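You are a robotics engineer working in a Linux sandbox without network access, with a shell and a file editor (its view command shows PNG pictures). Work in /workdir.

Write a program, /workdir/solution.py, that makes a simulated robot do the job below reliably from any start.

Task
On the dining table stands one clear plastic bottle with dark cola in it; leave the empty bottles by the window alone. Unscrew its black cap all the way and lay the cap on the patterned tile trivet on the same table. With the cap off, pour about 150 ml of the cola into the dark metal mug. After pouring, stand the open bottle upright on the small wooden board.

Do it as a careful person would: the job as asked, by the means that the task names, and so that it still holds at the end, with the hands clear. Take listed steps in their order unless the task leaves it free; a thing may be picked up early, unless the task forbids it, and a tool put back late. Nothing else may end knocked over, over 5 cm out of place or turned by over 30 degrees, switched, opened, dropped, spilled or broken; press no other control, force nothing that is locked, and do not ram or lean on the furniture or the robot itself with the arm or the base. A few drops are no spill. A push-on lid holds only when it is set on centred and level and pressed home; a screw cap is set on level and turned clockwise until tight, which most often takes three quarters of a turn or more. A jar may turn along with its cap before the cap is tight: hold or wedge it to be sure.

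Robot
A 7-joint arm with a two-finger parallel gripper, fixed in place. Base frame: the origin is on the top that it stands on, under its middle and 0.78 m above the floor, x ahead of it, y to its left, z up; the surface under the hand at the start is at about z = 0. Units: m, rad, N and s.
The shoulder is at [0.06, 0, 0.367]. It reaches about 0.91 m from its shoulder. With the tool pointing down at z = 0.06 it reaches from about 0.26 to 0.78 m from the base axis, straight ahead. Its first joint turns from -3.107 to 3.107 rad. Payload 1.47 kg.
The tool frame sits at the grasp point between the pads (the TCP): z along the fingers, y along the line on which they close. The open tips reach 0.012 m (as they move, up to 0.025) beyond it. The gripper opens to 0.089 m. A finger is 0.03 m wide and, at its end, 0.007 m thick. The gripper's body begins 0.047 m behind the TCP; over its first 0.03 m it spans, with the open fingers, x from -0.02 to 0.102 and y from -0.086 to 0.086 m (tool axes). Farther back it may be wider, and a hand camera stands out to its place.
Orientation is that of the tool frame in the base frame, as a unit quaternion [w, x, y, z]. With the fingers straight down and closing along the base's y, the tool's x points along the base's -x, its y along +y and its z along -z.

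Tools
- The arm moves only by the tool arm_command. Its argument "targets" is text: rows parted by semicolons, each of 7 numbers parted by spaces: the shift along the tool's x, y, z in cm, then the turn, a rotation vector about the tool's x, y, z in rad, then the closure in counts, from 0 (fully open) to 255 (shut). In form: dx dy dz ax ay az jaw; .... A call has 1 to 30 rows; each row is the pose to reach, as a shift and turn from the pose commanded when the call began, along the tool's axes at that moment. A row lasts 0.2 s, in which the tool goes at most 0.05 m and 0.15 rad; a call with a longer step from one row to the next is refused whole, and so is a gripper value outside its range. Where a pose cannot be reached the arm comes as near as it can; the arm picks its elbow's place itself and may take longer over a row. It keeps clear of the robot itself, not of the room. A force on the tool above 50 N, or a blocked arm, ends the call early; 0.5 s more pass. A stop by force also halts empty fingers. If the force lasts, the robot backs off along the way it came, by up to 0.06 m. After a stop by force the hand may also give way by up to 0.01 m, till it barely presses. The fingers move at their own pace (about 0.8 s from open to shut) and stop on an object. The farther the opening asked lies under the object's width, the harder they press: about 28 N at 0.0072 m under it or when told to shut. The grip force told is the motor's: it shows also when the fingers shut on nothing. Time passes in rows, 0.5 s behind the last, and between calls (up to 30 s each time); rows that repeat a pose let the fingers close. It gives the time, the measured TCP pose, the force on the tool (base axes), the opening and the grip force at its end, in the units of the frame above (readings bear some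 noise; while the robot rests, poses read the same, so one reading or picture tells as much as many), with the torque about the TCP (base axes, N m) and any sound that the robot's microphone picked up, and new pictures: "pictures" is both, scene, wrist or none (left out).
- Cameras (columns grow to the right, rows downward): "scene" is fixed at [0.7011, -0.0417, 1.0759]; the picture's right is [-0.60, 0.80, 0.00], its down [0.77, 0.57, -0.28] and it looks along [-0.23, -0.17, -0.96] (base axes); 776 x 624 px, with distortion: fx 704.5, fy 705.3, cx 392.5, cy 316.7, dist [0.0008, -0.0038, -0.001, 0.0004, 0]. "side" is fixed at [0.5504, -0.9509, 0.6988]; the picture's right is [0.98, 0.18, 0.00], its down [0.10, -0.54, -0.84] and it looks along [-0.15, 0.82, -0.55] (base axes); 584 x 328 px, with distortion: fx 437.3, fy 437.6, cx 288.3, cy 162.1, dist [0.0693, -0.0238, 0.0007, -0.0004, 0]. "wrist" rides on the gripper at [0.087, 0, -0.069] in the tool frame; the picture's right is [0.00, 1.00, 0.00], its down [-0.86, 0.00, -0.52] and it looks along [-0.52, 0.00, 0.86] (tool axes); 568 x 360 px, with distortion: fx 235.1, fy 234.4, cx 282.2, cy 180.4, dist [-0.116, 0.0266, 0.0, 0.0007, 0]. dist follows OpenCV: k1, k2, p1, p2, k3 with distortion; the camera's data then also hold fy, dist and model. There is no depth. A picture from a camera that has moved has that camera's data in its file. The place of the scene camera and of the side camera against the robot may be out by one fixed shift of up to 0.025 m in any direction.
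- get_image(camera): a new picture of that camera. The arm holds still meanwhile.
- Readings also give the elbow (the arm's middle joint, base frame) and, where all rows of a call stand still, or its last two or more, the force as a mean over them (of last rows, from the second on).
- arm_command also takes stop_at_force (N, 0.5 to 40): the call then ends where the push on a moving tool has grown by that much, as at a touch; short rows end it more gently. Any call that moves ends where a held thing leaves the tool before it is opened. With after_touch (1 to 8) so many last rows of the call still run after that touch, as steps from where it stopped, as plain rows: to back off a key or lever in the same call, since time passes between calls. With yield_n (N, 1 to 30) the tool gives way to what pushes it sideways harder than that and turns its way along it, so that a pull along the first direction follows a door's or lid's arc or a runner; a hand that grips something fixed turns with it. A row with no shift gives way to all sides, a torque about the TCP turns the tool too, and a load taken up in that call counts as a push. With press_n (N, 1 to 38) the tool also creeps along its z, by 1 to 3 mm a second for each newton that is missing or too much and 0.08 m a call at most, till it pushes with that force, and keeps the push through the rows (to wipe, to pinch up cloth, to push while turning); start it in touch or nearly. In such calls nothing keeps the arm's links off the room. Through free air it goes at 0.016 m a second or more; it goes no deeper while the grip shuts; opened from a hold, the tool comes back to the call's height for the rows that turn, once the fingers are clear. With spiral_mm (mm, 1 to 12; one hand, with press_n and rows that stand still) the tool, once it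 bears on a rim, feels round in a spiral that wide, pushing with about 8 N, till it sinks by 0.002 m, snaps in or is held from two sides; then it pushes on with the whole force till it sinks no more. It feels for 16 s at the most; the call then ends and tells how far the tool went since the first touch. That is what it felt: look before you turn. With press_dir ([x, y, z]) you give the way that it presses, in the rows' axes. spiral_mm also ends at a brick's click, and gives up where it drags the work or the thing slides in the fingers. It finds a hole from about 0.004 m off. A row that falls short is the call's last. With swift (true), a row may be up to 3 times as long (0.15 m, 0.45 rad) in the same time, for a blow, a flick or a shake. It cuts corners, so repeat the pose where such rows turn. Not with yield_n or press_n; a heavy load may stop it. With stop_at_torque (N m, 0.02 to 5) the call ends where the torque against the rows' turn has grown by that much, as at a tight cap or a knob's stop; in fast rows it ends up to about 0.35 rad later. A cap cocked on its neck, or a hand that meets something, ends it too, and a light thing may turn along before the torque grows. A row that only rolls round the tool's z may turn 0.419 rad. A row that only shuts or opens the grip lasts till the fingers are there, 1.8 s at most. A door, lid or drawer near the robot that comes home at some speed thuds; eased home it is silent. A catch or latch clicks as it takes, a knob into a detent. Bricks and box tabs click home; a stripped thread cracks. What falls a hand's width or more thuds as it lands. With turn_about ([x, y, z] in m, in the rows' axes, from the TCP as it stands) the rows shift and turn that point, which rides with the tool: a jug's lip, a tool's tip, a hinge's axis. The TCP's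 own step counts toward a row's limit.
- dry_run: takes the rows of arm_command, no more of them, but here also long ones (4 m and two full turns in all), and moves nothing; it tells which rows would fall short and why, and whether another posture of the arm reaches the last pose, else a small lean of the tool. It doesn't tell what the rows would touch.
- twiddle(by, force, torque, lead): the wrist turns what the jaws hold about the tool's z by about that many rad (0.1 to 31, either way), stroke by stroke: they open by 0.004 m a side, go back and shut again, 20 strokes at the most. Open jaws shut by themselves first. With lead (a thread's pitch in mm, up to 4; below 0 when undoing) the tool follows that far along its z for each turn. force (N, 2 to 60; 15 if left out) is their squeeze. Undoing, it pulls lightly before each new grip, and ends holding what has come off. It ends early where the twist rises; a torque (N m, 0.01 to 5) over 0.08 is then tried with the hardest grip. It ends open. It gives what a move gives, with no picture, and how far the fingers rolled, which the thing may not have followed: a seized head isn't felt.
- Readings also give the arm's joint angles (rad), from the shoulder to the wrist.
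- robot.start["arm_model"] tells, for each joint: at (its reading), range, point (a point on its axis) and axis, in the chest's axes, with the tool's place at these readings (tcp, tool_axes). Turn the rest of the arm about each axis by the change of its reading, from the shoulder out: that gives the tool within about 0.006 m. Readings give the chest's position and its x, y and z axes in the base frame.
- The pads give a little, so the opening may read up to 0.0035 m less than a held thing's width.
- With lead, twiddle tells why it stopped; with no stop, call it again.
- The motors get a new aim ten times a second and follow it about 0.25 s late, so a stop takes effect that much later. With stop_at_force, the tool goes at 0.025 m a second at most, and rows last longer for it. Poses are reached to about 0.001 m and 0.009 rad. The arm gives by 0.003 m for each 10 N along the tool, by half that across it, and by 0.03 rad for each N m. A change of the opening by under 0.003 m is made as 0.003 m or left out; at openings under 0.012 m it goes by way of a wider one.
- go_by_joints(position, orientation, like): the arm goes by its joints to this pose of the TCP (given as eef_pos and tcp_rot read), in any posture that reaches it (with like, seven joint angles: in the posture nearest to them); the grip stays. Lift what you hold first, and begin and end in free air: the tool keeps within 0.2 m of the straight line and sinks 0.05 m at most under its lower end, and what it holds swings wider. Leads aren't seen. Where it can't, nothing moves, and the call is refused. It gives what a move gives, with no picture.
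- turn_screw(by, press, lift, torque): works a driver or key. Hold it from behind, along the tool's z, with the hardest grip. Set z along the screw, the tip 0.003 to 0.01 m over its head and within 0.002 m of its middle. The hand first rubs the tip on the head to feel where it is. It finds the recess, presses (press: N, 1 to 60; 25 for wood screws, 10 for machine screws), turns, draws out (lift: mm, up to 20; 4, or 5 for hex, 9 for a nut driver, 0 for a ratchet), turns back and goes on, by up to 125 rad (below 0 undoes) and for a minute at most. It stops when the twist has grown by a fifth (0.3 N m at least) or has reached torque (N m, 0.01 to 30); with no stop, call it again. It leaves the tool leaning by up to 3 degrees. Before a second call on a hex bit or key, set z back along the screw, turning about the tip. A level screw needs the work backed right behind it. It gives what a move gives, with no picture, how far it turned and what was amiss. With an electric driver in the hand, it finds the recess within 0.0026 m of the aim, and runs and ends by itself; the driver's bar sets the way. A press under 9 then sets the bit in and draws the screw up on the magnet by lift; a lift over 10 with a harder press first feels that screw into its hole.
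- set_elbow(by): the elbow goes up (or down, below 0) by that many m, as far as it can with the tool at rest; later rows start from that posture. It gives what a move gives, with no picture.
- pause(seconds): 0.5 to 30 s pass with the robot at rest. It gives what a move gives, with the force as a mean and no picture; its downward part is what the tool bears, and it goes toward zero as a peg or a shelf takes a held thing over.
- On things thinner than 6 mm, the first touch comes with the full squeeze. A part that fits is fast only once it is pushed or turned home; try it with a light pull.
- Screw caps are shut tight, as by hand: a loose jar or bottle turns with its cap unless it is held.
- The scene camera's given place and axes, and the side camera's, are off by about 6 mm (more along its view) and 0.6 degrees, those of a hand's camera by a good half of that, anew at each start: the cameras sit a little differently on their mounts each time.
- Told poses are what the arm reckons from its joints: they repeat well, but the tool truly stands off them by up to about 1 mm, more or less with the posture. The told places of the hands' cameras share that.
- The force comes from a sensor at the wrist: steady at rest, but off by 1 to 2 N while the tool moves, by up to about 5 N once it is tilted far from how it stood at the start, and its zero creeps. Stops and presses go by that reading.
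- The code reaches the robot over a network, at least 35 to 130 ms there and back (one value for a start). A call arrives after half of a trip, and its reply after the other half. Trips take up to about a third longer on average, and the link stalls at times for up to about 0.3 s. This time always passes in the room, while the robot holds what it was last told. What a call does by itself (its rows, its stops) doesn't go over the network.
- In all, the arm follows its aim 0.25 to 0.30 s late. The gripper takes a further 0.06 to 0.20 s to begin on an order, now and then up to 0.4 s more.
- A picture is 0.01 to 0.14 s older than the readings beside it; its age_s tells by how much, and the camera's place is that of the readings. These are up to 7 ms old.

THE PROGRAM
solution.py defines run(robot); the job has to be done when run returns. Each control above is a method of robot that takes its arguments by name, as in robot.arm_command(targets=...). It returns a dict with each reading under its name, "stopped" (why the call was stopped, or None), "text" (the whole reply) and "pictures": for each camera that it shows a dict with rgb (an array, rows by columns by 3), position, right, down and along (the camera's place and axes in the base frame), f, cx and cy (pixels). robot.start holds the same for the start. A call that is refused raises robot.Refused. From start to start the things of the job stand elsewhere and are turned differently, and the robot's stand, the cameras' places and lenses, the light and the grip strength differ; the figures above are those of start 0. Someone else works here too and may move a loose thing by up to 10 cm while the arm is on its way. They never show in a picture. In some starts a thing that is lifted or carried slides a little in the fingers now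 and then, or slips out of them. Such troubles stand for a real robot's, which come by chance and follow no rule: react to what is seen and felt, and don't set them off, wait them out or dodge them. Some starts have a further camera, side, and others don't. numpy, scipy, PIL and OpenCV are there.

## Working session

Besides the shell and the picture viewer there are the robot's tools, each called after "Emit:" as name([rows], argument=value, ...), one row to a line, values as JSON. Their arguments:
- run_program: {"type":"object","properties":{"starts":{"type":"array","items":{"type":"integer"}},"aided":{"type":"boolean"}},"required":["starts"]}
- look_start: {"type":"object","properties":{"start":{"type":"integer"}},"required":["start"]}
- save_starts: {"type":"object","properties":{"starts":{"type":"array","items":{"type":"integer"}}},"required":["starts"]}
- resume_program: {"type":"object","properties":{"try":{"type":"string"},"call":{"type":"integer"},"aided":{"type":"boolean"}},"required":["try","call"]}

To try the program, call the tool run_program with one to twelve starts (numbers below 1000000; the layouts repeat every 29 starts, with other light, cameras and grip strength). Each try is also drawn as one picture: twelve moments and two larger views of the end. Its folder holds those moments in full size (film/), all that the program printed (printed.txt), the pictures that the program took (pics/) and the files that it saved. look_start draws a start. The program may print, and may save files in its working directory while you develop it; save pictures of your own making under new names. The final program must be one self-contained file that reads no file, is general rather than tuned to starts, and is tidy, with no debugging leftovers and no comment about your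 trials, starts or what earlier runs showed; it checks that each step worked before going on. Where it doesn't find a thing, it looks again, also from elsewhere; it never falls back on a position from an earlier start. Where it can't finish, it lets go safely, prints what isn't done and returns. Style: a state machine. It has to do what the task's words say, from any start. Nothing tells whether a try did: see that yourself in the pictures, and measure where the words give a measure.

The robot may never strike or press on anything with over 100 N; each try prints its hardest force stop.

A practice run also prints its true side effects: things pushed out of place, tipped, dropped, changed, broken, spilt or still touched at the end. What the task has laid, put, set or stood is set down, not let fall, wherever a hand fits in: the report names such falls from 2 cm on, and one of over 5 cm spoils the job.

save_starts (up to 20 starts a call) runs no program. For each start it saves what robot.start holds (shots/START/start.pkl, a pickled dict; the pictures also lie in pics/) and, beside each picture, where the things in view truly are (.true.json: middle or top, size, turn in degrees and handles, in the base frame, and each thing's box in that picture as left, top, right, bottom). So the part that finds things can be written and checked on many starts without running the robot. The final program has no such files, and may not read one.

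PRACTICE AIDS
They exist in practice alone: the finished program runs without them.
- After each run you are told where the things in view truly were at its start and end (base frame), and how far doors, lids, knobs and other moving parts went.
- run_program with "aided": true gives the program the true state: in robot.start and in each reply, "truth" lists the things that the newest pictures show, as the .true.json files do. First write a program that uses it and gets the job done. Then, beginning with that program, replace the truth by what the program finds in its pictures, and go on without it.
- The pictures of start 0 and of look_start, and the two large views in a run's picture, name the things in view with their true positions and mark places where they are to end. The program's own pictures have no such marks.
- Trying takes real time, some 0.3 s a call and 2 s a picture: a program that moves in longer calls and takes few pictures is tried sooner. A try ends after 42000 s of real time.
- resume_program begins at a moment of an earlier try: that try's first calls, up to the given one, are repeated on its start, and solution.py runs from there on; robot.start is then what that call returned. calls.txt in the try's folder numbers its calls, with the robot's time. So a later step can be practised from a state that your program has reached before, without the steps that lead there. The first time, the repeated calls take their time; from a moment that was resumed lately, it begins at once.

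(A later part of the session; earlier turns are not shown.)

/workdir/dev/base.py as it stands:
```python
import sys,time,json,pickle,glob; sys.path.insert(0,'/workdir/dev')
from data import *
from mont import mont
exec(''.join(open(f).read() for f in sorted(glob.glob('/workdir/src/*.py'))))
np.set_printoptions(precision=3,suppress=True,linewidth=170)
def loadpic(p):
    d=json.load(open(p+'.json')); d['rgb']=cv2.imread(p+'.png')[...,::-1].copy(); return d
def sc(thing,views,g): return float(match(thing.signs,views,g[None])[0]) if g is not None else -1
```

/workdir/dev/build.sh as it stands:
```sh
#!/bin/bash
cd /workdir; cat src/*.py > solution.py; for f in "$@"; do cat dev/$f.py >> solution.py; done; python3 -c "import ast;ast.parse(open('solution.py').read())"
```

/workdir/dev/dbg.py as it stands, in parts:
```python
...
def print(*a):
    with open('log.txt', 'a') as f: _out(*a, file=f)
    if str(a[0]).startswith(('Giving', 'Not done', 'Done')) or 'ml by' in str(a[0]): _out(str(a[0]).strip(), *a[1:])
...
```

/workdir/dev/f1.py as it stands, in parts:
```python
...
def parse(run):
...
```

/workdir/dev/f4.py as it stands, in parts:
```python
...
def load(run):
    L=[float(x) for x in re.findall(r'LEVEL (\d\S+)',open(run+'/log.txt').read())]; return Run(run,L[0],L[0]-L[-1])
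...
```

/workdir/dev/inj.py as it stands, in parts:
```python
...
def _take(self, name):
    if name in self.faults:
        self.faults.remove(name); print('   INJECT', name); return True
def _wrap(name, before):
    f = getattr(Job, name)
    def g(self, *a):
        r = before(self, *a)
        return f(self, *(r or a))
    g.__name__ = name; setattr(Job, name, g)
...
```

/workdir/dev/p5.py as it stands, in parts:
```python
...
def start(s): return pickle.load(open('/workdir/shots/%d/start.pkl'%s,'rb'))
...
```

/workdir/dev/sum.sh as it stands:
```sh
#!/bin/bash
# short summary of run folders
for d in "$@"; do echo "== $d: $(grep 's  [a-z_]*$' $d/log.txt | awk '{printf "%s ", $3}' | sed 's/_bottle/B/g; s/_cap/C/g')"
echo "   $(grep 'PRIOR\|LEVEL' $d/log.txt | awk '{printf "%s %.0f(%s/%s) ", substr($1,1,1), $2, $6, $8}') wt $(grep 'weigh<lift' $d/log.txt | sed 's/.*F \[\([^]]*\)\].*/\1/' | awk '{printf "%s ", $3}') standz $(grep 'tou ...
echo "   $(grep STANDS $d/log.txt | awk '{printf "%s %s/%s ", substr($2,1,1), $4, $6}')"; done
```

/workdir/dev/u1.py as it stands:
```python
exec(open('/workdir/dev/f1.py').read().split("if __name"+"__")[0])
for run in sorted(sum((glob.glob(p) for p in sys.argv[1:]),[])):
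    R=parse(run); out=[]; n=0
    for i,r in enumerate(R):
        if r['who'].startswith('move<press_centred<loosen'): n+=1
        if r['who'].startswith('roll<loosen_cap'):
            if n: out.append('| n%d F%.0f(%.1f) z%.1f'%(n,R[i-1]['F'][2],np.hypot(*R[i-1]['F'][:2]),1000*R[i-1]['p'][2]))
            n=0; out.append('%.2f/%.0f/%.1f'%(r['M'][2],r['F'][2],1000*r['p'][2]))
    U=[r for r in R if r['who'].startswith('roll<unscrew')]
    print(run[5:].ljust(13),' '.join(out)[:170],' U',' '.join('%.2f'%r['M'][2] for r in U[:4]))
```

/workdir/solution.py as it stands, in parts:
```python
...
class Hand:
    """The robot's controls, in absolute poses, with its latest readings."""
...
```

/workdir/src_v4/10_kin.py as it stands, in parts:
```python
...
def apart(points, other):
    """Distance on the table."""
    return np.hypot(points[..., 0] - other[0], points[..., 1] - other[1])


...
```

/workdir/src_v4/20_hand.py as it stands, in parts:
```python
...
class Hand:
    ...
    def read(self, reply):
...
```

```bash
cd /workdir; bash dev/sum.sh runs/027_*; python3 dev/u1.py 'runs/027_*' 2>&1 | tail -30; cat dev/mont.py
```

```text
== runs/027_start153: survey gripC loosenC unscrewC layC back_off survey gripB liftB carryB pour carryB standB survey 
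   L 680(0.87/0.36) P 680(/) L 522(0.90/0.40)  wt -8.64 -8.44  standz 0.1486 by:Poured  MISS: 
   m 1.00/0.87 m 1.00/0.86 b 1.00/0.89 m 0.00/0.00 m 0.56/0.85 m 0.00/0.00 b 0.54/0.89 m 1.00/0.85 b 0.48/0.88 
== runs/027_start154: survey gripC loosenC unscrewC layC back_off survey gripB liftB carryB pour carryB standB survey 
   L 654(0.84/0.33) P 654(/) L 494(0.83/0.27)  wt -8.39 -8.47  standz 0.1478 by:Poured  MISS: 
   m 0.07/0.42 m 1.00/0.85 b 1.00/0.89 m 0.80/0.58 m 1.00/0.80 m 0.80/0.56 b 1.00/0.88 m 1.00/0.82 b 0.79/0.88 
== runs/027_start155: survey gripC loosenC unscrewC layC back_off survey gripB liftB carryB pour carryB standB survey 
   L 657(0.90/0.35) P 657(/) L 515(0.81/0.29)  wt -8.13 -8.3  standz 0.1497 by:Poured  MISS: 
   m 1.00/0.85 m 1.00/0.86 b 1.00/0.89 m 0.01/0.11 m 0.95/0.83 m 0.01/0.07 b 0.79/0.88 m 1.00/0.82 b 0.38/0.90 
== runs/027_start157: survey gripC loosenC unscrewC layC back_off survey gripB liftB carryB pour carryB standB survey 
   L 717(0.81/0.41) P 717(/) L 557(0.86/0.39)  wt -8.94 -8.98  standz 0.1475 by:Poured  MISS: board board board 
   m 0.29/0.98 m 0.76/0.84 b 1.00/0.92 m 0.17/0.61 m 0.39/0.91 m 0.18/0.57 b 0.18/0.88 m 1.00/0.77 b 0.38/0.92 
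== runs/027_start158: survey gripC loosenC unscrewC layC back_off survey gripB liftB put_back back_off survey gripB liftB carryB pour carryB standB survey 
   L 724(0.92/0.50) L 723(0.92/0.50) P 723(/) L 560(0.84/0.24)  wt 3.03 -9.77 -9.55  standz 0.1574 by:Poured  MISS: 
   m 1.00/0.85 m 1.00/0.84 m 1.00/0.85 b 1.00/0.88 m 0.03/0.28 m 0.85/0.82 m 0.03/0.16 b 0.64/0.88 m 1.00/0.83 b 0.63/0.88 
== runs/027_start159: survey gripC loosenC unscrewC layC back_off survey gripB liftB carryB pour carryB standB survey 
   L 660(0.88/0.36) P 660(/) L 519(0.82/0.36)  wt -8.26 -8.22  standz 0.1474 by:Poured  MISS: 
   m 1.00/0.89 m 1.00/0.87 b 1.00/0.89 m 0.32/0.79 m 0.57/0.90 m 0.30/0.78 b 0.52/0.79 m 1.00/0.84 b 0.79/0.89 
== runs/027_start160: survey gripC loosenC unscrewC layC back_off survey gripB liftB carryB pour carryB standB survey 
   L 713(0.84/0.39) P 713(/) L 554(0.82/0.53)  wt -8.85 -8.99  standz 0.1472 by:Poured  MISS: 
   m 1.00/0.87 m 1.00/0.87 b 1.00/0.90 m 0.58/0.64 m 0.66/0.86 m 0.58/0.62 b 0.29/0.88 m 1.00/0.82 b 0.79/0.90 
== runs/027_start162: survey gripC loosenC unscrewC layC back_off survey gripB liftB carryB pour carryB standB survey 
   L 676(0.81/0.35) P 676(/) L 524(0.91/0.47)  wt -8.72 -8.65  standz 0.1507 by:Poured  MISS: 
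   m 0.72/0.82 m 1.00/0.79 b 1.00/0.90 m 0.56/0.81 m 0.97/0.79 m 0.55/0.80 b 0.32/0.89 m 1.00/0.75 b 0.75/0.90 
== runs/027_start163: survey gripC loosenC unscrewC layC back_off survey gripB liftB move<rise<liftB put_back back_off survey gripB liftB carryB pour carryB standB survey 
   L 710(0.88/0.42) L 709(0.87/0.45) P 709(/) L 565(0.95/0.34)  wt -8.87 0.41 -8.74 -8.81  standz 0.1549 by:Poured  MISS: 
   m 1.00/0.92 m 1.00/0.92 m 1.00/0.92 b 1.00/0.90 m 0.01/0.36 m 0.86/0.92 m 0.01/0.35 b 0.36/0.88 m 1.00/0.88 b 0.62/0.90 
== runs/027_start164: survey gripC loosenC unscrewC layC back_off survey gripB liftB move<rise<liftB put_back back_off survey gripB liftB carryB pour carryB standB survey 
   L 572(0.94/0.39) L 572(0.94/0.39) P 572(/) L 416(0.92/0.27)  wt -7.33 0.03 -7.2 -7.29  standz 0.1552 by:Poured  MISS: 
   m 1.00/0.81 m 1.00/0.80 m 1.00/0.80 b 1.00/0.88 m 0.00/0.05 m 0.48/0.77 m 0.00/0.06 b 0.68/0.88 m 1.00/0.73 b 0.50/0.89 
== runs/027_start165: survey gripC loosenC unscrewC layC back_off survey gripB liftB carryB pour carryB standB survey 
   L 603(0.87/0.36) P 603(/) L 453(0.88/0.47)  wt -7.9 -8.28  standz 0.1468 by:Poured  MISS: 
   m 1.00/0.81 m 1.00/0.79 b 1.00/0.88 m 0.14/0.82 m 0.99/0.80 m 0.14/0.78 b 0.60/0.86 m 1.00/0.79 b 0.86/0.89 
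== runs/027_start166: survey gripC loosenC unscrewC layC back_off survey gripB liftB carryB pour carryB standB survey 
   L 614(0.91/0.31) P 614(/) L 452(0.71/0.28)  wt -7.79 -7.68  standz 0.1671 by:Poured  MISS: 
   m 1.00/0.80 m 1.00/0.80 b 1.00/0.87 m 0.00/0.00 m 0.82/0.81 m 0.00/0.00 b 1.00/0.87 m 0.00/0.04 b 0.33/0.90 
027_start153  | n10 F24(2.5) z257.2 -0.05/25/257.5 -0.07/25/257.6  U 0.00 -0.03 0.00 0.00
027_start154  | n8 F26(0.5) z256.5 -0.05/25/256.8 -0.05/25/256.6  U -0.03 -0.02 0.01 0.00
027_start155  | n5 F24(1.4) z256.7 -0.07/23/256.5 -0.07/24/256.6  U -0.03 -0.04 0.00 0.00
027_start157  | n10 F25(3.1) z256.8 -0.11/24/256.9 -0.06/23/257.2  U -0.03 -0.01 -0.06 -0.02
027_start158  | n5 F25(0.3) z257.5 -0.06/24/257.8 -0.05/26/257.9  U -0.04 -0.02 0.00 0.00
027_start159  | n5 F24(1.4) z256.9 -0.06/25/257.2 -0.05/24/257.4  U -0.02 0.00 -0.01 0.00
027_start160  | n5 F24(1.3) z257.3 -0.08/23/257.5 -0.09/24/257.6  U -0.04 -0.04 0.00 -0.01
027_start162  | n5 F25(0.8) z257.4 -0.07/25/257.6 -0.08/25/257.6  U -0.05 -0.03 -0.02 0.00
027_start163  | n10 F25(2.7) z257.3 -0.11/24/257.7 -0.08/25/257.9  U -0.04 -0.03 -0.01 -0.02
027_start164  | n6 F25(1.4) z256.3 -0.09/26/256.4 -0.06/25/256.5  U -0.04 -0.05 0.00 -0.02
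027_start165  | n7 F24(0.7) z256.9 -0.06/25/257.2 -0.05/23/257.3  U 0.02 0.01 0.00 0.01
027_start166  | n10 F26(1.9) z256.6 -0.19/25/256.6 -0.05/25/256.6  U -0.03 -0.02 -0.01 -0.01
import sys,cv2,numpy as np
def mont(files,out,cols=3,w=None,labels=None):
    ims=[cv2.imread(f) if isinstance(f,str) else f for f in files]
    if w: ims=[cv2.resize(i,(w,int(i.shape[0]*w/i.shape[1])),interpolation=cv2.INTER_AREA if w<i.shape[1] else cv2.INTER_CUBIC) for i in ims]
    H=max(i.shape[0] for i in ims);W=max(i.shape[1] for i in ims)
    rows=(len(ims)+cols-1)//cols
    M=np.zeros((rows*H,cols*W,3),np.uint8)
    for k,i in enumerate(ims):
        i=i.copy()
        if labels: cv2.putText(i,str(labels[k]),(4,16),0,0.55,(0,255,255),2)
        M[k//cols*H:k//cols*H+i.shape[0],k%cols*W:k%cols*W+i.shape[1]]=i
    cv2.imwrite(out,M)
if __name__=='__main__':
    out,cols,w=sys.argv[1],int(sys.argv[2]),int(sys.argv[3])
    fs=sys.argv[4:]
    mont(fs,out,cols,w or None,[ '/'.join(f.split('/')[1:]).replace('pics/','').replace('.png','') for f in fs])
```

```bash
cd /workdir; grep -n "find" runs/027_start157/log.txt | cut -c1-150; grep -n "s  loosen_cap" -A34 runs/027_start157/log.txt | cut -c1-150 | tail -24; for s in 158 163 164; do echo == $s; grep -n "s  lift_bottle" -m1 -B1 -A9 runs/027_start$s/log.txt | cut -c1-290; done; cat runs/027_start163/printed.txt
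```

```text
6:      find bottle 3 reach 0.6 [0.65   0.1644 0.    ] 0.47 d=0.191 
7:      find mug 3 reach 0.6 [0.5255 0.4362 0.    ] 0.72 d=0.108 
8:      find mug 1 reach 0.03 [0.5218 0.4384 0.    ] 0.74 d=0.004 
9:      find mug 1 reach 0.07 [0.5143 0.3549 0.    ] 0.00 d=0.082 MISS
10:      find mug 1 reach 0.03 [0.5268 0.4367 0.    ] 0.75 d=0.001 
11:      find mug 1 reach 0.07 [0.5233 0.4347 0.    ] 0.80 d=0.003 
12:      find mug 1 reach 0.03 [0.529  0.4364 0.    ] 0.75 d=0.004 
13:      find mug 1 reach 0.07 [0.5233 0.4347 0.    ] 0.80 d=0.003 
14:      find board 3 reach 0.6 [0.358  0.485  0.7767] 0.85 d=0.258 
15:      find board 1 reach 0.03 [0.3544 0.4862 0.8029] 0.86 d=0.004 
16:      find board 1 reach 0.07 [0.3486 0.4852 0.7243] 0.48 d=0.009 MISS
17:      find board 1 reach 0.03 [0.3586 0.4838 0.7767] 0.85 d=0.001 
18:      find board 1 reach 0.07 [0.3504 0.484  0.7679] 0.90 d=0.008 
19:      find board 1 reach 0.03 [0.3598 0.4838 0.7854] 0.86 d=0.002 
20:      find board 1 reach 0.07 [0.3498 0.4846 0.7767] 0.90 d=0.008 
21:      find trivet 3 reach 0.6 [0.2904 0.1102 0.1309] 0.94 d=0.360 
24:      find bottle 1 reach 0.04 [0.6548 0.1598 0.    ] 0.48 d=0.007 
27:      find bottle 1 reach 0.04 [0.6562 0.1648 0.    ] 0.39 d=0.006 
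67:      find trivet 1 reach 0.14 [0.2893 0.1081 0.1309] 0.94 d=0.002 
69:      find trivet 1 reach 0.14 [0.2946 0.107  0.1047] 0.84 d=0.005 
82:      find bottle 3 reach 0.14 [0.6645 0.1777 0.    ] 0.46 d=0.018 
83:      find mug 3 reach 0.14 [0.5253 0.4344 0.    ] 0.74 d=0.002 
84:      find mug 1 reach 0.03 [0.5225 0.4352 0.    ] 0.76 d=0.003 
85:      find mug 1 reach 0.07 [0.514  0.3532 0.    ] 0.00 d=0.082 MISS
86:      find mug 1 reach 0.03 [0.5253 0.4352 0.    ] 0.75 d=0.001 
87:      find mug 1 reach 0.07 [0.5233 0.4344 0.    ] 0.80 d=0.002 
88:      find mug 1 reach 0.03 [0.5275 0.4347 0.    ] 0.75 d=0.002 
89:      find mug 1 reach 0.07 [0.5233 0.4344 0.    ] 0.80 d=0.002 
90:      find board 3 reach 0.14 [0.3566 0.4824 0.7854] 0.86 d=0.003 
91:      find board 1 reach 0.03 [0.3554 0.4836 0.7767] 0.86 d=0.002 
92:      find board 1 reach 0.07 [0.352  0.4862 0.7854] 0.46 d=0.006 MISS
93:      find board 1 reach 0.03 [0.3566 0.4824 0.7941] 0.85 d=0.000 
94:      find board 1 reach 0.07 [0.3502 0.4838 0.7679] 0.90 d=0.007 
95:      find board 1 reach 0.03 [0.3584 0.4818 0.7679] 0.86 d=0.002 
96:      find board 1 reach 0.07 [0.3496 0.4838 0.7767] 0.90 d=0.007 
97:      find trivet 3 reach 0.14 [0.2893 0.1081 0.1134] 0.90 d=0.005 
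98:      find cap 3 reach 0.14 [0.3154 0.1066 0.    ] 0.89 d=0.006 
164:      find bottle 3 reach 0.14 [0.3648 0.4866 0.    ] 0.52 d=0.009 
165:      find mug 3 reach 0.14 [0.525  0.4347 0.    ] 0.73 d=0.000 
166:      find mug 1 reach 0.03 [0.522  0.4354 0.    ] 0.73 d=0.003 
167:      find mug 1 reach 0.07 [0.5138 0.3534 0.    ] 0.00 d=0.082 MISS
168:      find mug 1 reach 0.03 [0.5253 0.4349 0.    ] 0.75 d=0.000 
169:      find mug 1 reach 0.07 [0.5233 0.4344 0.    ] 0.79 d=0.002 
170:      find mug 1 reach 0.03 [0.5283 0.4349 0.    ] 0.74 d=0.003 
171:      find mug 1 reach 0.07 [0.5233 0.4344 0.    ] 0.79 d=0.002 
172:      find board 3 reach 0.14 [0.357  0.4822 0.7679] 0.74 d=0.000 
173:      find board 1 reach 0.03 [0.3528 0.4816 0.8029] 0.77 d=0.004 
174:      find board 1 reach 0.07 [0.3536 0.4866 0.7767] 0.44 d=0.006 MISS
175:      find board 1 reach 0.03 [0.357  0.4822 0.7941] 0.77 d=0.000 
176:      find board 1 reach 0.07 [0.3518 0.4842 0.7592] 0.88 d=0.006 
177:      find board 1 reach 0.03 [0.3588 0.481  0.7592] 0.75 d=0.002 
178:      find board 1 reach 0.07 [0.3512 0.4842 0.7592] 0.88 d=0.006 
179:      find trivet 3 reach 0.14 [0.289  0.1077 0.1134] 0.90 d=0.000 
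180:      find cap 3 reach 0.14 [0.3152 0.106  0.    ] 0.89 d=0.001 
43-   . 55.4 roll<loosen_cap [0.6568 0.1633 0.2569] F [ 3.56 -0.08 24.13] M [-0.02, -0.15, -0.11] w 0.0373 27.5 q [ 0.53  0.6  -0.36  1.46  0.23  1.13
44-   . 57.8 roll<loosen_cap [0.6559 0.1629 0.2572] F [ 4.26  1.92 23.43] M [0.08, -0.02, -0.06] w 0.0373 27.9 q [ 0.51  0.58 -0.33  1.47  0.2   1.12 
45-   . 59.1 move<press_centred<loosen_cap [0.6531 0.1612 0.2577] F [4.4  1.13 8.89] M [0.13, -0.51, -0.02] w 0.0373 27.5 q [ 0.52  0.57 -0.33  1.48  
46-   . 60.3 move<press_centred<loosen_cap [0.6534 0.1621 0.2577] F [3.33 0.82 4.11] M [-0.17, -0.55, 0.03] w 0.0373 27.7 q [ 0.52  0.58 -0.33  1.47  
47-   . 61.6 move<press_centred<loosen_cap [0.6549 0.1626 0.2573] F [2.62 1.04 3.8 ] M [-0.18, -0.39, 0.04] w 0.0373 27.4 q [ 0.51  0.59 -0.33  1.45  
48-   . 62.8 move<press_centred<loosen_cap [0.655  0.1627 0.2573] F [1.15 0.65 3.88] M [-0.27, -0.02, 0.02] w 0.0373 27.7 q [ 0.51  0.59 -0.33  1.45  
49-  62.8 s  unscrew_cap
50-   . 63.6 move<unscrew_cap [0.6545 0.1632 0.2571] F [0.36 1.12 3.53] M [-0.17, 0.25, 0.0] w 0.0373 27.7 q [ 0.51  0.58 -0.33  1.47  0.2   1.13  1.9
51-   . 65.3 roll<unscrew_cap [0.655  0.1629 0.259 ] F [1.06 1.52 3.53] M [-0.04, 0.04, -0.03] w 0.0373 27.5 q [ 0.27  0.55 -0.01  1.49  0.01  1.1   0
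52-   . 66.2 move<unscrew_cap [0.6558 0.1623 0.2588] F [1.76 1.72 3.73] M [0.07, -0.13, 0.0] w 0.0373 28.1 q [ 0.27  0.56 -0.01  1.47  0.01  1.11  0.2
53-   . 67.9 roll<unscrew_cap [0.6541 0.1609 0.2598] F [-2.04  0.02  4.03] M [-0.03, 0.12, -0.01] w 0.0373 27.5 q [ 0.04  0.58  0.3   1.46 -0.18  1.14
54-   . 69.5 move<grip<wind_back<unscrew_cap [0.6545 0.1612 0.2596] F [-0.32 -0.07  0.07] M [-0.04, -0.01, 0.01] w 0.0545 0.1 q [ 0.04  0.58  0.3   1.
55-   . 71.4 roll<wind_back<unscrew_cap [0.6549 0.1601 0.2567] F [-0.04 -0.18 -0.07] M [-0.02, -0.03, 0.01] w 0.0545 0.1 q [ 0.3   0.56 -0.04  1.47  0
56-   . 73.2 roll<wind_back<unscrew_cap [0.6549 0.1598 0.2572] F [0.06 0.02 0.03] M [-0.03, -0.01, -0.01] w 0.0545 0.1 q [ 0.56  0.59 -0.39  1.47  0.2
57-   . 75.0 move<grip<wind_back<unscrew_cap [0.6549 0.1599 0.2574] F [-0.48  0.6   0.27] M [0.04, 0.01, 0.0] w 0.0373 27.5 q [ 0.55  0.59 -0.39  1.47
58-   . 75.9 move<unscrew_cap [0.6552 0.1626 0.2574] F [-1.34 -0.18  0.53] M [0.0, 0.1, 0.0] w 0.0373 27.4 q [ 0.56  0.6  -0.39  1.46  0.23  1.13  2.3
59-   . 77.6 roll<unscrew_cap [0.6568 0.1582 0.2588] F [-0.94 -3.48  3.93] M [-0.59, 0.11, -0.06] w 0.0373 27.4 q [ 0.33  0.57 -0.08  1.46  0.02  1.13
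60-   . 78.4 move<unscrew_cap [0.6552 0.1612 0.2589] F [-1.14 -4.78  3.63] M [-0.95, 0.23, -0.01] w 0.0376 28.1 q [ 0.32  0.57 -0.07  1.46  0.03  1.13
61-   . 80.1 roll<unscrew_cap [0.6561 0.1677 0.2596] F [1.46 0.32 5.03] M [-0.06, -0.09, -0.02] w 0.0376 28.3 q [ 0.08  0.56  0.25  1.48 -0.13  1.1  -
62-   . 81.4 move<unscrew_cap [0.6547 0.1663 0.2647] F [ 0.96  0.42 -0.27] M [-0.05, -0.01, 0.0] w 0.0376 28.1 q [ 0.08  0.56  0.25  1.47 -0.13  1.12 
63-   . 82.9 weigh<unscrew_cap [0.655  0.1664 0.2652] F [ 0.9   0.34 -0.3 ] M [-0.05, -0.03, 0.0] w 0.0376 27.2 q [ 0.08  0.56  0.25  1.47 -0.13  1.12
64-  82.9 s  lay_cap
65-   . 84.4 move<rise<lay_cap [0.6542 0.1665 0.3048] F [-0.04 -0.08 -0.17] M [-0.02, -0.03, 0.01] w 0.0376 27.6 q [ 0.08  0.53  0.26  1.4  -0.12  1.2
66-   . 90.1 move<lay_cap [0.3204 0.1091 0.3049] F [0.36 0.12 0.03] M [-0.04, 0.04, 0.01] w 0.0376 27.3 q [ 0.04 -0.68  0.32  2.67  0.22  1.14  1.75] 
== 158
104-   . 132.6 move<grip<grip_bottle [0.6549 0.1595 0.1395] F [ 1.12 -0.82  0.36] M [-0.06, -0.09, -0.05] w 0.0792 27.6 q [-0.03  0.74  0.02  2.01  2.08  1.14  0.34]  
105: 132.6 s  lift_bottle
106-   . 135.5 move<rise<lift_bottle [0.6556 0.1612 0.1577] F [-1.81  1.08  2.91] M [-0.08, 0.03, 0.06] w 0.0792 27.8 q [-0.03  0.7   0.02  2.03  2.07  1.13  0.36]  
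107-   . 137.1 weigh<lift_bottle [0.6556 0.1612 0.1577] F [-2.    1.07  3.03] M [-0.08, 0.04, 0.04] w 0.0792 27.9 q [-0.03  0.7   0.02  2.03  2.07  1.13  0.37]  
108- 137.1 s  put_back
109-   . 138.3 move<touch_down<put_back [0.6556 0.1613 0.1577] F [-0.91  0.38  0.41] M [0.1, -0.04, 0.03] w 0.0792 27.4 q [-0.03  0.7   0.02  2.03  2.07  1.13  0.36] stopped in row 2: the force on the tool changed by as much as was aske 
110-   . 139.6 move<touch_down<put_back [0.6557 0.1614 0.1577] F [-0.91  0.78  1.41] M [-0.09, -0.15, -0.02] w 0.0792 27.3 q [-0.03  0.7   0.03  2.03  2.08  1.12  0.36] stopped in row 3: the force on the tool changed by as much as was aske 
111-   . 140.8 move<touch_down<put_back [0.6557 0.1613 0.1577] F [-1.01  0.58  1.41] M [0.01, -0.16, 0.03] w 0.0792 27.9 q [-0.04  0.7   0.03  2.03  2.08  1.12  0.36] stopped in row 3: the force on the tool changed by as much as was aske 
112- 140.8 s  back_off
113-   . 141.9 move<grip<back_off [0.6556 0.1613 0.1576] F [0.34 0.15 0.13] M [-0.01, -0.09, 0.03] w 0.0887 0.0 q [-0.03  0.69  0.03  2.03  2.08  1.12  0.37]  
114-   . 144.1 move<back_off [0.6024 0.0904 0.176 ] F [ 0.39 -0.22  0.31] M [-0.03, -0.05, 0.06] w 0.0887 0.2 q [-0.15  0.55 -0.04  2.23  1.93  1.24  0.36]  
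== 163
112-   . 140.4 move<grip<grip_bottle [0.7245 0.0962 0.1398] F [-0.8 -0.6  0.3] M [0.13, 0.01, 0.14] w 0.0795 28.1 q [ 0.27  0.85  0.13  1.8  -2.12  1.14 -0.49]  
113: 140.4 s  lift_bottle
114-   . 141.7 move<rise<lift_bottle [0.7243 0.0973 0.1546] F [ 0.3   0.13 -8.33] M [0.12, 0.11, 0.11] w 0.0795 27.7 q [ 0.25  0.81  0.16  1.82 -2.12  1.14 -0.52]  
115-   . 143.2 weigh<lift_bottle [0.7244 0.0972 0.1545] F [ 0.   -0.01 -8.87] M [0.09, 0.06, 0.13] w 0.0795 27.1 q [ 0.25  0.82  0.16  1.82 -2.12  1.14 -0.52]  
116-   . 144.6 move<rise<lift_bottle [0.725  0.096  0.2131] F [-0.1  -0.77  1.47] M [0.13, -0.04, 0.11] w 0.0545 12.3 q [ 0.24  0.67  0.16  1.87 -2.07  1.1  -0.59] stopped in row 5: the held thing left the tool; the commanded pose is  
117-   . 146.1 weigh<lift_bottle [0.7249 0.096  0.2131] F [-0.43 -0.72  0.41] M [0.11, 0.03, 0.1] w 0.0545 27.8 q [ 0.24  0.67  0.16  1.87 -2.08  1.1  -0.59]  
118- 146.1 s  put_back
119-   . 147.2 move<touch_down<put_back [0.7249 0.0952 0.2135] F [-0.5  -0.87  0.57] M [0.1, -0.02, 0.13] w 0.0545 27.3 q [ 0.24  0.67  0.16  1.88 -2.08  1.1  -0.59] stopped in row 3: the force on the tool changed by as much as was aske 
120-   . 148.6 move<touch_down<put_back [0.7258 0.0953 0.2133] F [-0.6  -0.97  0.77] M [0.01, 0.01, 0.09] w 0.0545 27.5 q [ 0.24  0.67  0.16  1.87 -2.08  1.1  -0.59] stopped in row 4: the force on the tool changed by as much as was aske 
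121-   . 149.9 move<touch_down<put_back [0.7253 0.0957 0.2133] F [-0.2  -1.07  0.97] M [0.01, 0.0, 0.07] w 0.0545 27.5 q [ 0.24  0.67  0.16  1.87 -2.08  1.1  -0.59] stopped in row 4: the force on the tool changed by as much as was aske 
122- 149.9 s  back_off
== 164
104-   . 126.3 move<grip<grip_bottle [0.7252 0.0889 0.1408] F [-0.29  0.02  0.16] M [-0.22, 0.22, -0.33] w 0.0772 28.5 q [-0.12  0.85  0.02  1.8   2.08  1.08  0.43]  
105: 126.3 s  lift_bottle
106-   . 128.4 move<rise<lift_bottle [0.7263 0.0893 0.1563] F [-0.21 -0.01 -7.31] M [-0.2, 0.13, -0.35] w 0.0772 28.0 q [-0.12  0.81  0.02  1.81  2.07  1.06  0.46]  
107-   . 129.9 weigh<lift_bottle [0.7262 0.0891 0.1561] F [-0.21 -0.08 -7.33] M [-0.19, 0.12, -0.36] w 0.0772 28.0 q [-0.12  0.81  0.02  1.81  2.07  1.06  0.46]  
108-   . 131.7 move<rise<lift_bottle [0.7263 0.0895 0.2433] F [-0.11  0.19 -0.01] M [-0.19, 0.12, -0.38] w 0.0405 2.7 q [-0.12  0.6   0.03  1.89  2.01  0.99  0.59] stopped in row 7: the held thing left the tool; the commanded pose is  
109-   . 133.3 weigh<lift_bottle [0.7264 0.0894 0.2434] F [-0.1  -0.21  0.03] M [-0.17, 0.12, -0.33] w 0.034 27.9 q [-0.12  0.6   0.03  1.89  2.01  0.99  0.59]  
110- 133.3 s  put_back
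111-   . 134.4 move<touch_down<put_back [0.7266 0.0895 0.2435] F [-0.61 -0.51  0.39] M [-0.12, 0.05, -0.31] w 0.0337 28.0 q [-0.12  0.6   0.03  1.89  2.01  0.99  0.59] stopped in row 3: the force on the tool changed by as much as was aske 
112-   . 135.7 move<touch_down<put_back [0.7266 0.0895 0.2436] F [-0.61 -0.41  0.49] M [-0.13, 0.03, -0.31] w 0.0337 27.6 q [-0.12  0.6   0.03  1.89  2.01  0.99  0.59] stopped in row 4: the force on the tool changed by as much as was aske 
113-   . 137.0 move<touch_down<put_back [0.7266 0.0894 0.2436] F [-0.41 -0.31  0.69] M [-0.14, 0.06, -0.28] w 0.0337 27.2 q [-0.12  0.6   0.03  1.89  2.01  0.99  0.59] stopped in row 4: the force on the tool changed by as much as was aske 
114- 137.0 s  back_off
Poured 150 ml by weight, 143 ml by level.
Done, with 145 ml poured.
```

View /workdir/runs/027_start157/film.png

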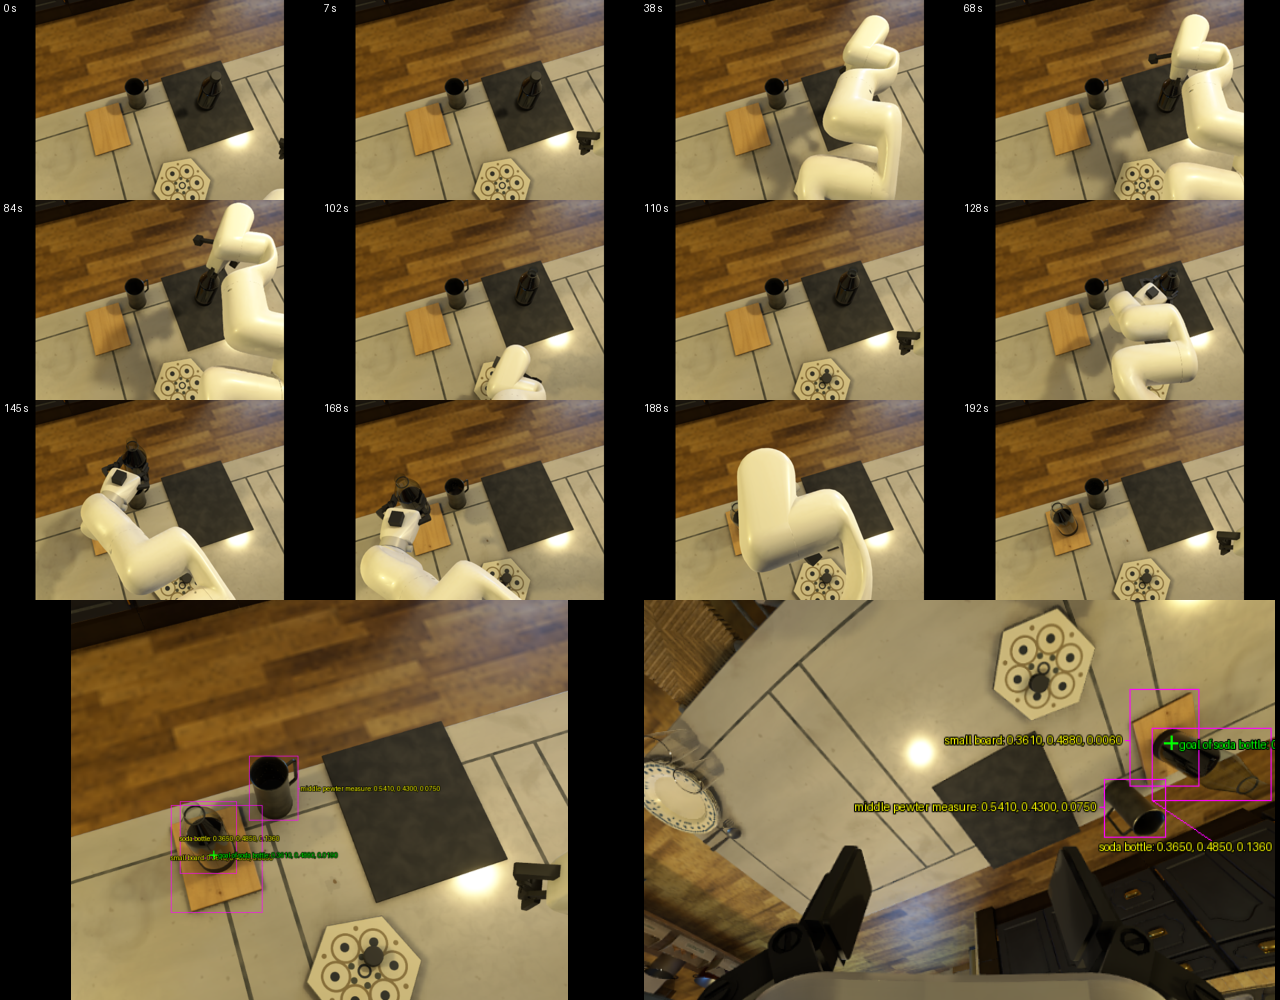

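```bash
cd /workdir; cat > dev/u2.py <<'E'
exec(open('/workdir/dev/f1.py').read().split("if __name"+"__")[0])
st=pickle.load(open('shots/0/start.pkl','rb'))
for run in sorted(sum((glob.glob(p) for p in sys.argv[1:]),[])):
    txt=open(run+'/log.txt').read(); R=parse(run)
    S=[np.array(x.split(),float) for x in re.findall(r'find bottle 1 reach 0.04 \[(.*?)\]',txt)[:2]]
    L=re.findall(r'LEVEL .*? spot \[(.*?)\]',txt)
    if len(S)<2 or not L: continue
    s=(S[0]+S[1])/2; f=np.array(L[0].split(),float)
    U=[r for r in R if r['who'].startswith('roll<unscrew')]
    print(run[5:].ljust(13),'foot-sight',(1e3*(f-s))[:2].round(0),'strokes',' | '.join('d%4.1f F%3.1f M%.2f z%.1f'%(1e3*apart(r['p'],s),np.hypot(*r['F'][:2]),np.hypot(*r['M'][:2]),1e3*r['p'][2]-250) for r in U))
E
python3 dev/u2.py 'runs/021_*' 'runs/02[67]_*'
```

```text
021_start118  foot-sight [0. 0.] strokes d 0.5 F1.0 M0.19 z8.6 | d 0.8 F2.3 M0.07 z9.5 | d 0.7 F2.0 M0.08 z7.0 | d 1.6 F2.2 M0.13 z6.9
021_start119  foot-sight [0. 1.] strokes d 0.9 F1.7 M0.35 z7.4 | d 0.7 F1.7 M0.24 z8.7 | d 0.4 F1.7 M0.06 z7.0 | d 0.5 F1.4 M0.10 z6.6
021_start120  foot-sight [2. 6.] strokes d 1.3 F0.3 M0.24 z8.4 | d 1.1 F0.5 M0.23 z9.4 | d 0.9 F0.5 M0.04 z7.1 | d 1.1 F2.1 M0.11 z7.1
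021_start121  foot-sight [ 0. -1.] strokes d 1.8 F1.0 M0.24 z8.4 | d 0.1 F2.1 M0.34 z9.8 | d 0.9 F2.0 M0.06 z8.5 | d 0.5 F1.8 M0.11 z8.4
021_start122  foot-sight [1. 5.] strokes d 0.9 F0.5 M0.20 z8.3 | d 1.3 F1.7 M0.04 z9.6 | d 0.5 F1.4 M0.07 z6.8 | d 0.3 F1.8 M0.05 z7.1
021_start123  foot-sight [3. 2.] strokes d 0.9 F2.0 M0.27 z9.5 | d 0.9 F2.2 M0.28 z10.7 | d 0.5 F1.8 M0.05 z9.8 | d 1.0 F1.3 M0.09 z10.2
021_start124  foot-sight [-4.  4.] strokes d 0.6 F1.4 M0.07 z8.6 | d 1.3 F1.7 M0.05 z9.6 | d 2.1 F1.9 M0.04 z6.8 | d 0.4 F2.1 M0.10 z7.4
021_start125  foot-sight [-5.  5.] strokes d 0.8 F1.1 M0.23 z8.2 | d 1.8 F1.8 M0.11 z9.7 | d 1.5 F1.8 M0.09 z6.3 | d 0.7 F1.9 M0.10 z7.0
021_start126  foot-sight [-5. -5.] strokes d 0.7 F1.3 M0.04 z8.4 | d 0.7 F2.0 M0.15 z9.6 | d 0.4 F1.4 M0.07 z7.0 | d 0.3 F1.2 M0.07 z7.1
021_start128  foot-sight [-7.  3.] strokes d 1.3 F1.7 M0.44 z9.4 | d 0.4 F2.1 M0.43 z10.6 | d 0.6 F1.4 M0.11 z9.7 | d 0.4 F1.0 M0.13 z9.4
021_start129  foot-sight [5. 5.] strokes d 0.8 F1.1 M0.24 z8.9 | d 0.6 F1.2 M0.19 z10.0 | d 1.5 F1.8 M0.13 z9.3 | d 0.6 F1.9 M0.11 z10.0
026_start145  foot-sight [2. 3.] strokes d 1.2 F0.4 M0.40 z7.4 | d 1.2 F2.0 M0.04 z8.9 | d 1.9 F1.1 M0.05 z5.7 | d 0.4 F2.6 M0.13 z6.2
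026_start146  foot-sight [ 2. -8.] strokes d 3.8 F0.7 M0.22 z8.2 | d 1.6 F2.0 M0.09 z9.6 | d 2.7 F1.7 M0.07 z8.0 | d 0.4 F1.7 M0.04 z8.7
026_start147  foot-sight [1. 0.] strokes d 1.0 F1.7 M0.33 z7.7 | d 1.2 F1.5 M0.26 z9.0 | d 0.9 F2.1 M0.09 z6.3 | d 0.5 F2.2 M0.11 z6.3
026_start148  foot-sight [-2.  6.] strokes d 0.3 F0.6 M0.21 z8.6 | d 1.3 F1.3 M0.18 z9.3 | d 0.7 F1.6 M0.05 z7.2 | d 0.7 F2.3 M0.08 z7.4
026_start149  foot-sight [5. 5.] strokes d 1.2 F0.2 M0.29 z8.4 | d 0.2 F0.5 M0.23 z9.6 | d 0.7 F1.3 M0.09 z7.3 | d 0.8 F1.1 M0.08 z7.3
026_start150  foot-sight [-4. -4.] strokes d 1.4 F1.0 M0.27 z8.1 | d 2.6 F1.3 M0.10 z9.4 | d 0.9 F1.8 M0.08 z7.1 | d 0.4 F1.8 M0.06 z7.5
026_start151  foot-sight [-3.  1.] strokes d 3.5 F2.5 M0.24 z7.9 | d 0.5 F1.7 M0.07 z9.4 | d 0.9 F2.0 M0.14 z8.0 | d 1.4 F1.6 M0.10 z8.6
026_start152  foot-sight [0. 0.] strokes d 1.2 F1.2 M0.24 z8.6 | d 1.3 F1.2 M0.26 z9.9 | d 0.2 F1.7 M0.07 z8.4 | d 1.1 F1.8 M0.04 z8.2
026_start156  foot-sight [-4.  1.] strokes d 0.7 F0.1 M0.28 z8.0 | d 0.8 F1.4 M0.19 z9.1 | d 2.5 F1.9 M0.06 z6.7 | d 1.3 F2.5 M0.07 z7.6
026_start161  foot-sight [7. 8.] strokes d 1.3 F0.6 M0.16 z8.9 | d 0.9 F1.8 M0.15 z10.1 | d 2.9 F2.2 M0.06 z8.6 | d 0.2 F1.7 M0.13 z10.0
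026_start169  foot-sight [-2. -2.] strokes d 0.9 F0.6 M0.25 z7.8 | d 1.3 F1.2 M0.03 z9.0 | d 0.4 F2.1 M0.07 z7.6 | d 1.0 F1.8 M0.02 z7.5
026_start171  foot-sight [2. 1.] strokes d 1.1 F0.4 M0.28 z8.6 | d 0.4 F0.4 M0.24 z9.9 | d 1.6 F1.6 M0.10 z7.3 | d 0.2 F1.7 M0.10 z7.9
027_start153  foot-sight [ 1. -1.] strokes d 1.2 F1.0 M0.34 z9.0 | d 0.4 F0.6 M0.26 z10.0 | d 0.8 F1.8 M0.07 z7.8 | d 0.4 F1.2 M0.04 z7.5
027_start154  foot-sight [-2.  2.] strokes d 1.1 F1.4 M0.24 z8.0 | d 0.9 F1.1 M0.09 z8.9 | d 1.3 F1.3 M0.01 z5.4 | d 1.3 F2.0 M0.14 z5.7
027_start155  foot-sight [-7. -5.] strokes d 1.0 F0.9 M0.11 z7.5 | d 0.5 F1.3 M0.26 z8.5 | d 0.3 F1.5 M0.03 z5.9 | d 0.7 F1.0 M0.09 z5.8
027_start157  foot-sight [25. 14.] strokes d 0.8 F1.9 M0.06 z9.0 | d 2.0 F2.0 M0.12 z9.8 | d 4.3 F3.6 M0.60 z8.8 | d 5.4 F1.5 M0.11 z9.6
027_start158  foot-sight [0. 1.] strokes d 0.7 F1.3 M0.37 z9.0 | d 0.3 F0.9 M0.27 z10.1 | d 0.6 F1.3 M0.04 z7.9 | d 0.9 F1.1 M0.09 z7.8
027_start159  foot-sight [-5. -1.] strokes d 1.3 F0.9 M0.20 z8.6 | d 0.6 F1.7 M0.28 z9.3 | d 1.7 F1.3 M0.12 z8.9 | d 0.5 F1.8 M0.06 z9.0
027_start160  foot-sight [ 4. -2.] strokes d 0.4 F0.5 M0.19 z8.8 | d 1.5 F1.7 M0.10 z9.8 | d 0.1 F0.6 M0.08 z7.4 | d 0.5 F0.9 M0.05 z7.4
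027_start162  foot-sight [-1.  6.] strokes d 0.4 F1.1 M0.26 z9.1 | d 0.8 F1.3 M0.04 z10.6 | d 1.7 F2.5 M0.16 z7.4 | d 1.5 F2.2 M0.15 z8.3
027_start163  foot-sight [1. 4.] strokes d 0.2 F2.6 M0.31 z9.2 | d 2.4 F2.0 M0.31 z10.8 | d 1.3 F2.1 M0.04 z8.1 | d 0.4 F2.2 M0.12 z9.2
027_start164  foot-sight [-1. -2.] strokes d 0.4 F2.7 M0.31 z7.5 | d 1.8 F0.3 M0.24 z8.7 | d 0.4 F1.6 M0.04 z4.9 | d 0.5 F0.8 M0.04 z4.9
027_start165  foot-sight [-4. -4.] strokes d 1.8 F0.8 M0.36 z8.3 | d 0.9 F1.1 M0.13 z9.7 | d 0.5 F1.3 M0.09 z7.6 | d 1.5 F1.0 M0.05 z7.4
027_start166  foot-sight [-4.  4.] strokes d 0.9 F2.0 M0.15 z8.0 | d 3.7 F1.1 M0.11 z8.9 | d 0.6 F1.5 M0.05 z7.7 | d 0.9 F1.9 M0.07 z8.2
```

```bash
cd /workdir; cat dev/inj.py dev/mkinj.py
```

```text
# ---- dev only: faults put into the program's own beliefs
FAULTS = __FAULTS__
_ji = Job.__init__
def _init(self, robot):
    _ji(self, robot); p = np.array(robot.start['eef_pos'])
    self.faults = list(min(FAULTS, key=lambda f: np.linalg.norm(np.array(f[0]) - p))[1]); print('FAULTS', self.faults)
Job.__init__ = _init
def _take(self, name):
    if name in self.faults:
        self.faults.remove(name); print('   INJECT', name); return True
def _wrap(name, before):
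    f = getattr(Job, name)
    def g(self, *a):
        r = before(self, *a)
        return f(self, *(r or a))
    g.__name__ = name; setattr(Job, name, g)
def _shift(self, key, d): self.spots[key] = self.spots[key] + np.r_[d, 0]
def _b1(self):
    if _take(self, 'bottle1'): _shift(self, 'bottle', [-0.05, 0.06])
_wrap('grip_cap', _b1)
def _b2(self):
    if _take(self, 'trivet'): _shift(self, 'trivet', [0.08, -0.05])
    if _take(self, 'capoff'):
        hand = self.hand; hand.rise(OVER_BOTTLE, step=0.01); b = self.spots['bottle']; low = at_height(b - 0.25 * heading(self.model.bearing(b) + 0.9), 0.024)
        hand.move(at_height(low, OVER_BOTTLE)); hand.move(low + 0.04 * UP); hand.touch_down(low, hand.axes); hand.grip(OPEN); hand.rise(OVER_BOTTLE)
    for name, d, a in (('capmat', 0.108, 0.0), ('capmat2', 0.125, 0.8), ('capmat3', 0.11, -0.7)):
      if _take(self, name):
        hand = self.hand; hand.rise(OVER_BOTTLE, step=0.01); b = self.spots['bottle']; az = self.model.bearing(b) + a; low = at_height(b - d * heading(az), 0.029)
        way = self.choose(reach_down_ways(self.model, low, 0.029, 0), more_obstacles=[Obstacle(b, BOTTLE_RADIUS, CAP_TOP)])
        print('   way', way)
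        if way:
            hand.move(*way.poses[0]); hand.move(low + 0.04 * UP, step=0.01, stop_at_force=10); hand.touch_down(low, hand.axes); hand.grip(AJAR); hand.rise(OVER_BOTTLE)
_wrap('lay_cap', _b2)
_ch = Job.choose
def _choose(self, ways, later=(), more_obstacles=()):
    if more_obstacles and self.hand.jaw != SHUT and _take(self, 'capnear'): return None
    return _ch(self, ways, later, more_obstacles)
Job.choose = _choose
def _b3(self):
    if _take(self, 'bottle2'): _shift(self, 'bottle', [0.0, -0.07])
_wrap('grip_bottle', _b3)
def _b4(self):
    if _take(self, 'mug'): _shift(self, 'mug', [0.05, -0.06])
    if _take(self, 'stuck'): raise Stuck('test')
_wrap('pour', _b4)
def _b5(self):
    if _take(self, 'board'): _shift(self, 'board', [0.06, 0.06])
_wrap('stand_bottle', _b5)
def _b6(self, way, flow, wanted):
    if _take(self, 'short'):
        flow.gone += 45; return way, flow, wanted
_wrap('dose', _b6)
def _b7(self, way, flow, angle):
    if angle == DRY_TILT and _take(self, 'mug55'): _shift(self, 'mug', [0.0, 0.05])
_wrap('tilt', _b7)
import pickle,sys
F=eval(sys.argv[1]); L=[(list(pickle.load(open('shots/%d/start.pkl'%s,'rb'))['eef_pos']),f) for s,f in F.items()]
open('dev/injx.py','w').write(open('dev/inj.py').read().replace('__FAULTS__',repr([([float(x) for x in p],f) for p,f in L])))
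```

```bash
cd /workdir; cat >> dev/inj.py <<'E'
def _b8(self):
    global LOOSE_TWIST
    LOOSE_TWIST = -1 if _take(self, 'tight') else 0.2
_wrap('loosen_cap', _b8)
_roll = Hand.roll
def _b9(self):
    Hand.roll = (lambda h, a, *r, **o: _roll(h, -0.4 if a == -1.8 else a, *r, **o)) if _take(self, 'notoff') else _roll
_wrap('unscrew_cap', _b9)
E
python3 dev/mkinj.py "{2:['bottle1','short'],3:['mug55','trivet'],7:['board','bottle2'],11:['capoff','stuck'],22:['mug','tight'],24:['notoff']}"; bash dev/build.sh dbg injx
```

```text
(no output)
```

Emit:
run_program(starts=[2,3,7,11,22,24])

```text
start 2: the program ran to its end; ended at 369 s after 228 calls; force stops 0; side effects: none; picture: runs/028_start2/film.png
truly, at the start (base frame, m): soda bottle middle [0.693, 0.127, 0.129], turned 45.0 degrees; middle pewter measure middle [0.51, 0.327, 0.075], turned 85.0 degrees; small board middle [0.396, 0.452, 0.006], turned 45.0 degrees; lid middle [0.693, 0.127, 0.245], turned 45.0 degrees
truly, at the end (base frame, m): soda bottle middle [0.396, 0.451, 0.136], turned 71.0 degrees; middle pewter measure middle [0.51, 0.327, 0.075], turned 85.0 degrees; small board middle [0.396, 0.452, 0.006], turned 45.0 degrees
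Poured 153 ml by weight, 119 ml by level.
Poured 150 ml by weight, 143 ml by level.
Done, with 145 ml poured.

start 3: the program ran to its end; ended at 313 s after 184 calls; force stops 0; side effects: none; picture: runs/028_start3/film.png
truly, at the start (base frame, m): soda bottle middle [0.658, 0.163, 0.129], turned 45.0 degrees; middle pewter measure middle [0.417, 0.306, 0.075], turned -39.0 degrees; small board middle [0.361, 0.488, 0.006], turned 45.0 degrees
truly, at the end (base frame, m): soda bottle middle [0.365, 0.486, 0.136], turned 129.0 degrees; middle pewter measure middle [0.417, 0.306, 0.075], turned -39.0 degrees; small board middle [0.361, 0.488, 0.006], turned 45.0 degrees
Poured 148 ml by weight, 145 ml by level.
Done, with 145 ml poured.

start 7: the program ran to its end; ended at 218 s after 132 calls; force stops 0; side effects: none; picture: runs/028_start7/film.png
truly, at the start (base frame, m): soda bottle middle [0.658, 0.163, 0.129], turned 45.0 degrees; middle pewter measure middle [0.394, 0.304, 0.075], turned 145.0 degrees; small board middle [0.361, 0.488, 0.006], turned 45.0 degrees; lid middle [0.658, 0.163, 0.245], turned 45.0 degrees; tile trivet middle [0.29, 0.106, 0.008], turned 67.0 degrees
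truly, at the end (base frame, m): soda bottle middle [0.376, 0.483, 0.136], turned 82.0 degrees; middle pewter measure middle [0.394, 0.304, 0.075], turned 145.0 degrees; small board middle [0.361, 0.488, 0.006], turned 45.0 degrees
Poured 149 ml by weight, 159 ml by level.
Done, with 157 ml poured.

start 11: the program ran to its end; ended at 201 s after 118 calls; force stops 0; side effects: none; picture: runs/028_start11/film.png
truly, at the start (base frame, m): soda bottle middle [0.693, 0.056, 0.129], turned 45.0 degrees; middle pewter measure middle [0.549, 0.283, 0.075], turned 104.0 degrees; small board middle [0.396, 0.382, 0.006], turned 45.0 degrees; lid middle [0.693, 0.056, 0.245], turned 45.0 degrees
truly, at the end (base frame, m): soda bottle middle [0.692, 0.055, 0.129], turned 60.0 degrees; middle pewter measure middle [0.549, 0.283, 0.075], turned 104.0 degrees; small board middle [0.396, 0.382, 0.006], turned 45.0 degrees; rubber drip mat middle [0.693, 0.056, 0.003], turned 45.0 degrees
Giving up: test
Not done: pour 150 ml into the mug (0 ml are in it), stand the bottle on the board

start 22: the program ran to its end; ended at 248 s after 157 calls; force stops 0; side effects: none; picture: runs/028_start22/film.png
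truly, at the start (base frame, m): soda bottle middle [0.693, 0.127, 0.129], turned 45.0 degrees; middle pewter measure middle [0.547, 0.317, 0.075], turned -127.0 degrees; small board middle [0.396, 0.452, 0.006], turned 45.0 degrees; lid middle [0.693, 0.127, 0.245], turned 45.0 degrees; tile trivet middle [0.325, 0.071, 0.008], turned 67.0 degrees
truly, at the end (base frame, m): soda bottle middle [0.396, 0.45, 0.136], turned 75.0 degrees; middle pewter measure middle [0.547, 0.317, 0.075], turned -127.0 degrees; small board middle [0.396, 0.452, 0.006], turned 45.0 degrees
Poured 149 ml by weight, 148 ml by level.
Done, with 148 ml poured.

start 24: the program ran to its end; ended at 251 s after 164 calls; force stops 0; side effects: none; picture: runs/028_start24/film.png
truly, at the start (base frame, m): soda bottle middle [0.693, 0.127, 0.129], turned 45.0 degrees; middle pewter measure middle [0.474, 0.31, 0.075], turned -157.0 degrees; small board middle [0.396, 0.452, 0.006], turned 45.0 degrees; lid middle [0.693, 0.127, 0.245], turned 45.0 degrees; tile trivet middle [0.325, 0.071, 0.008], turned 67.0 degrees
truly, at the end (base frame, m): soda bottle middle [0.393, 0.445, 0.136], turned 60.0 degrees; middle pewter measure middle [0.474, 0.31, 0.075], turned -157.0 degrees; small board middle [0.396, 0.452, 0.006], turned 45.0 degrees
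Poured 150 ml by weight, 155 ml by level.
Done, with 154 ml poured.
```

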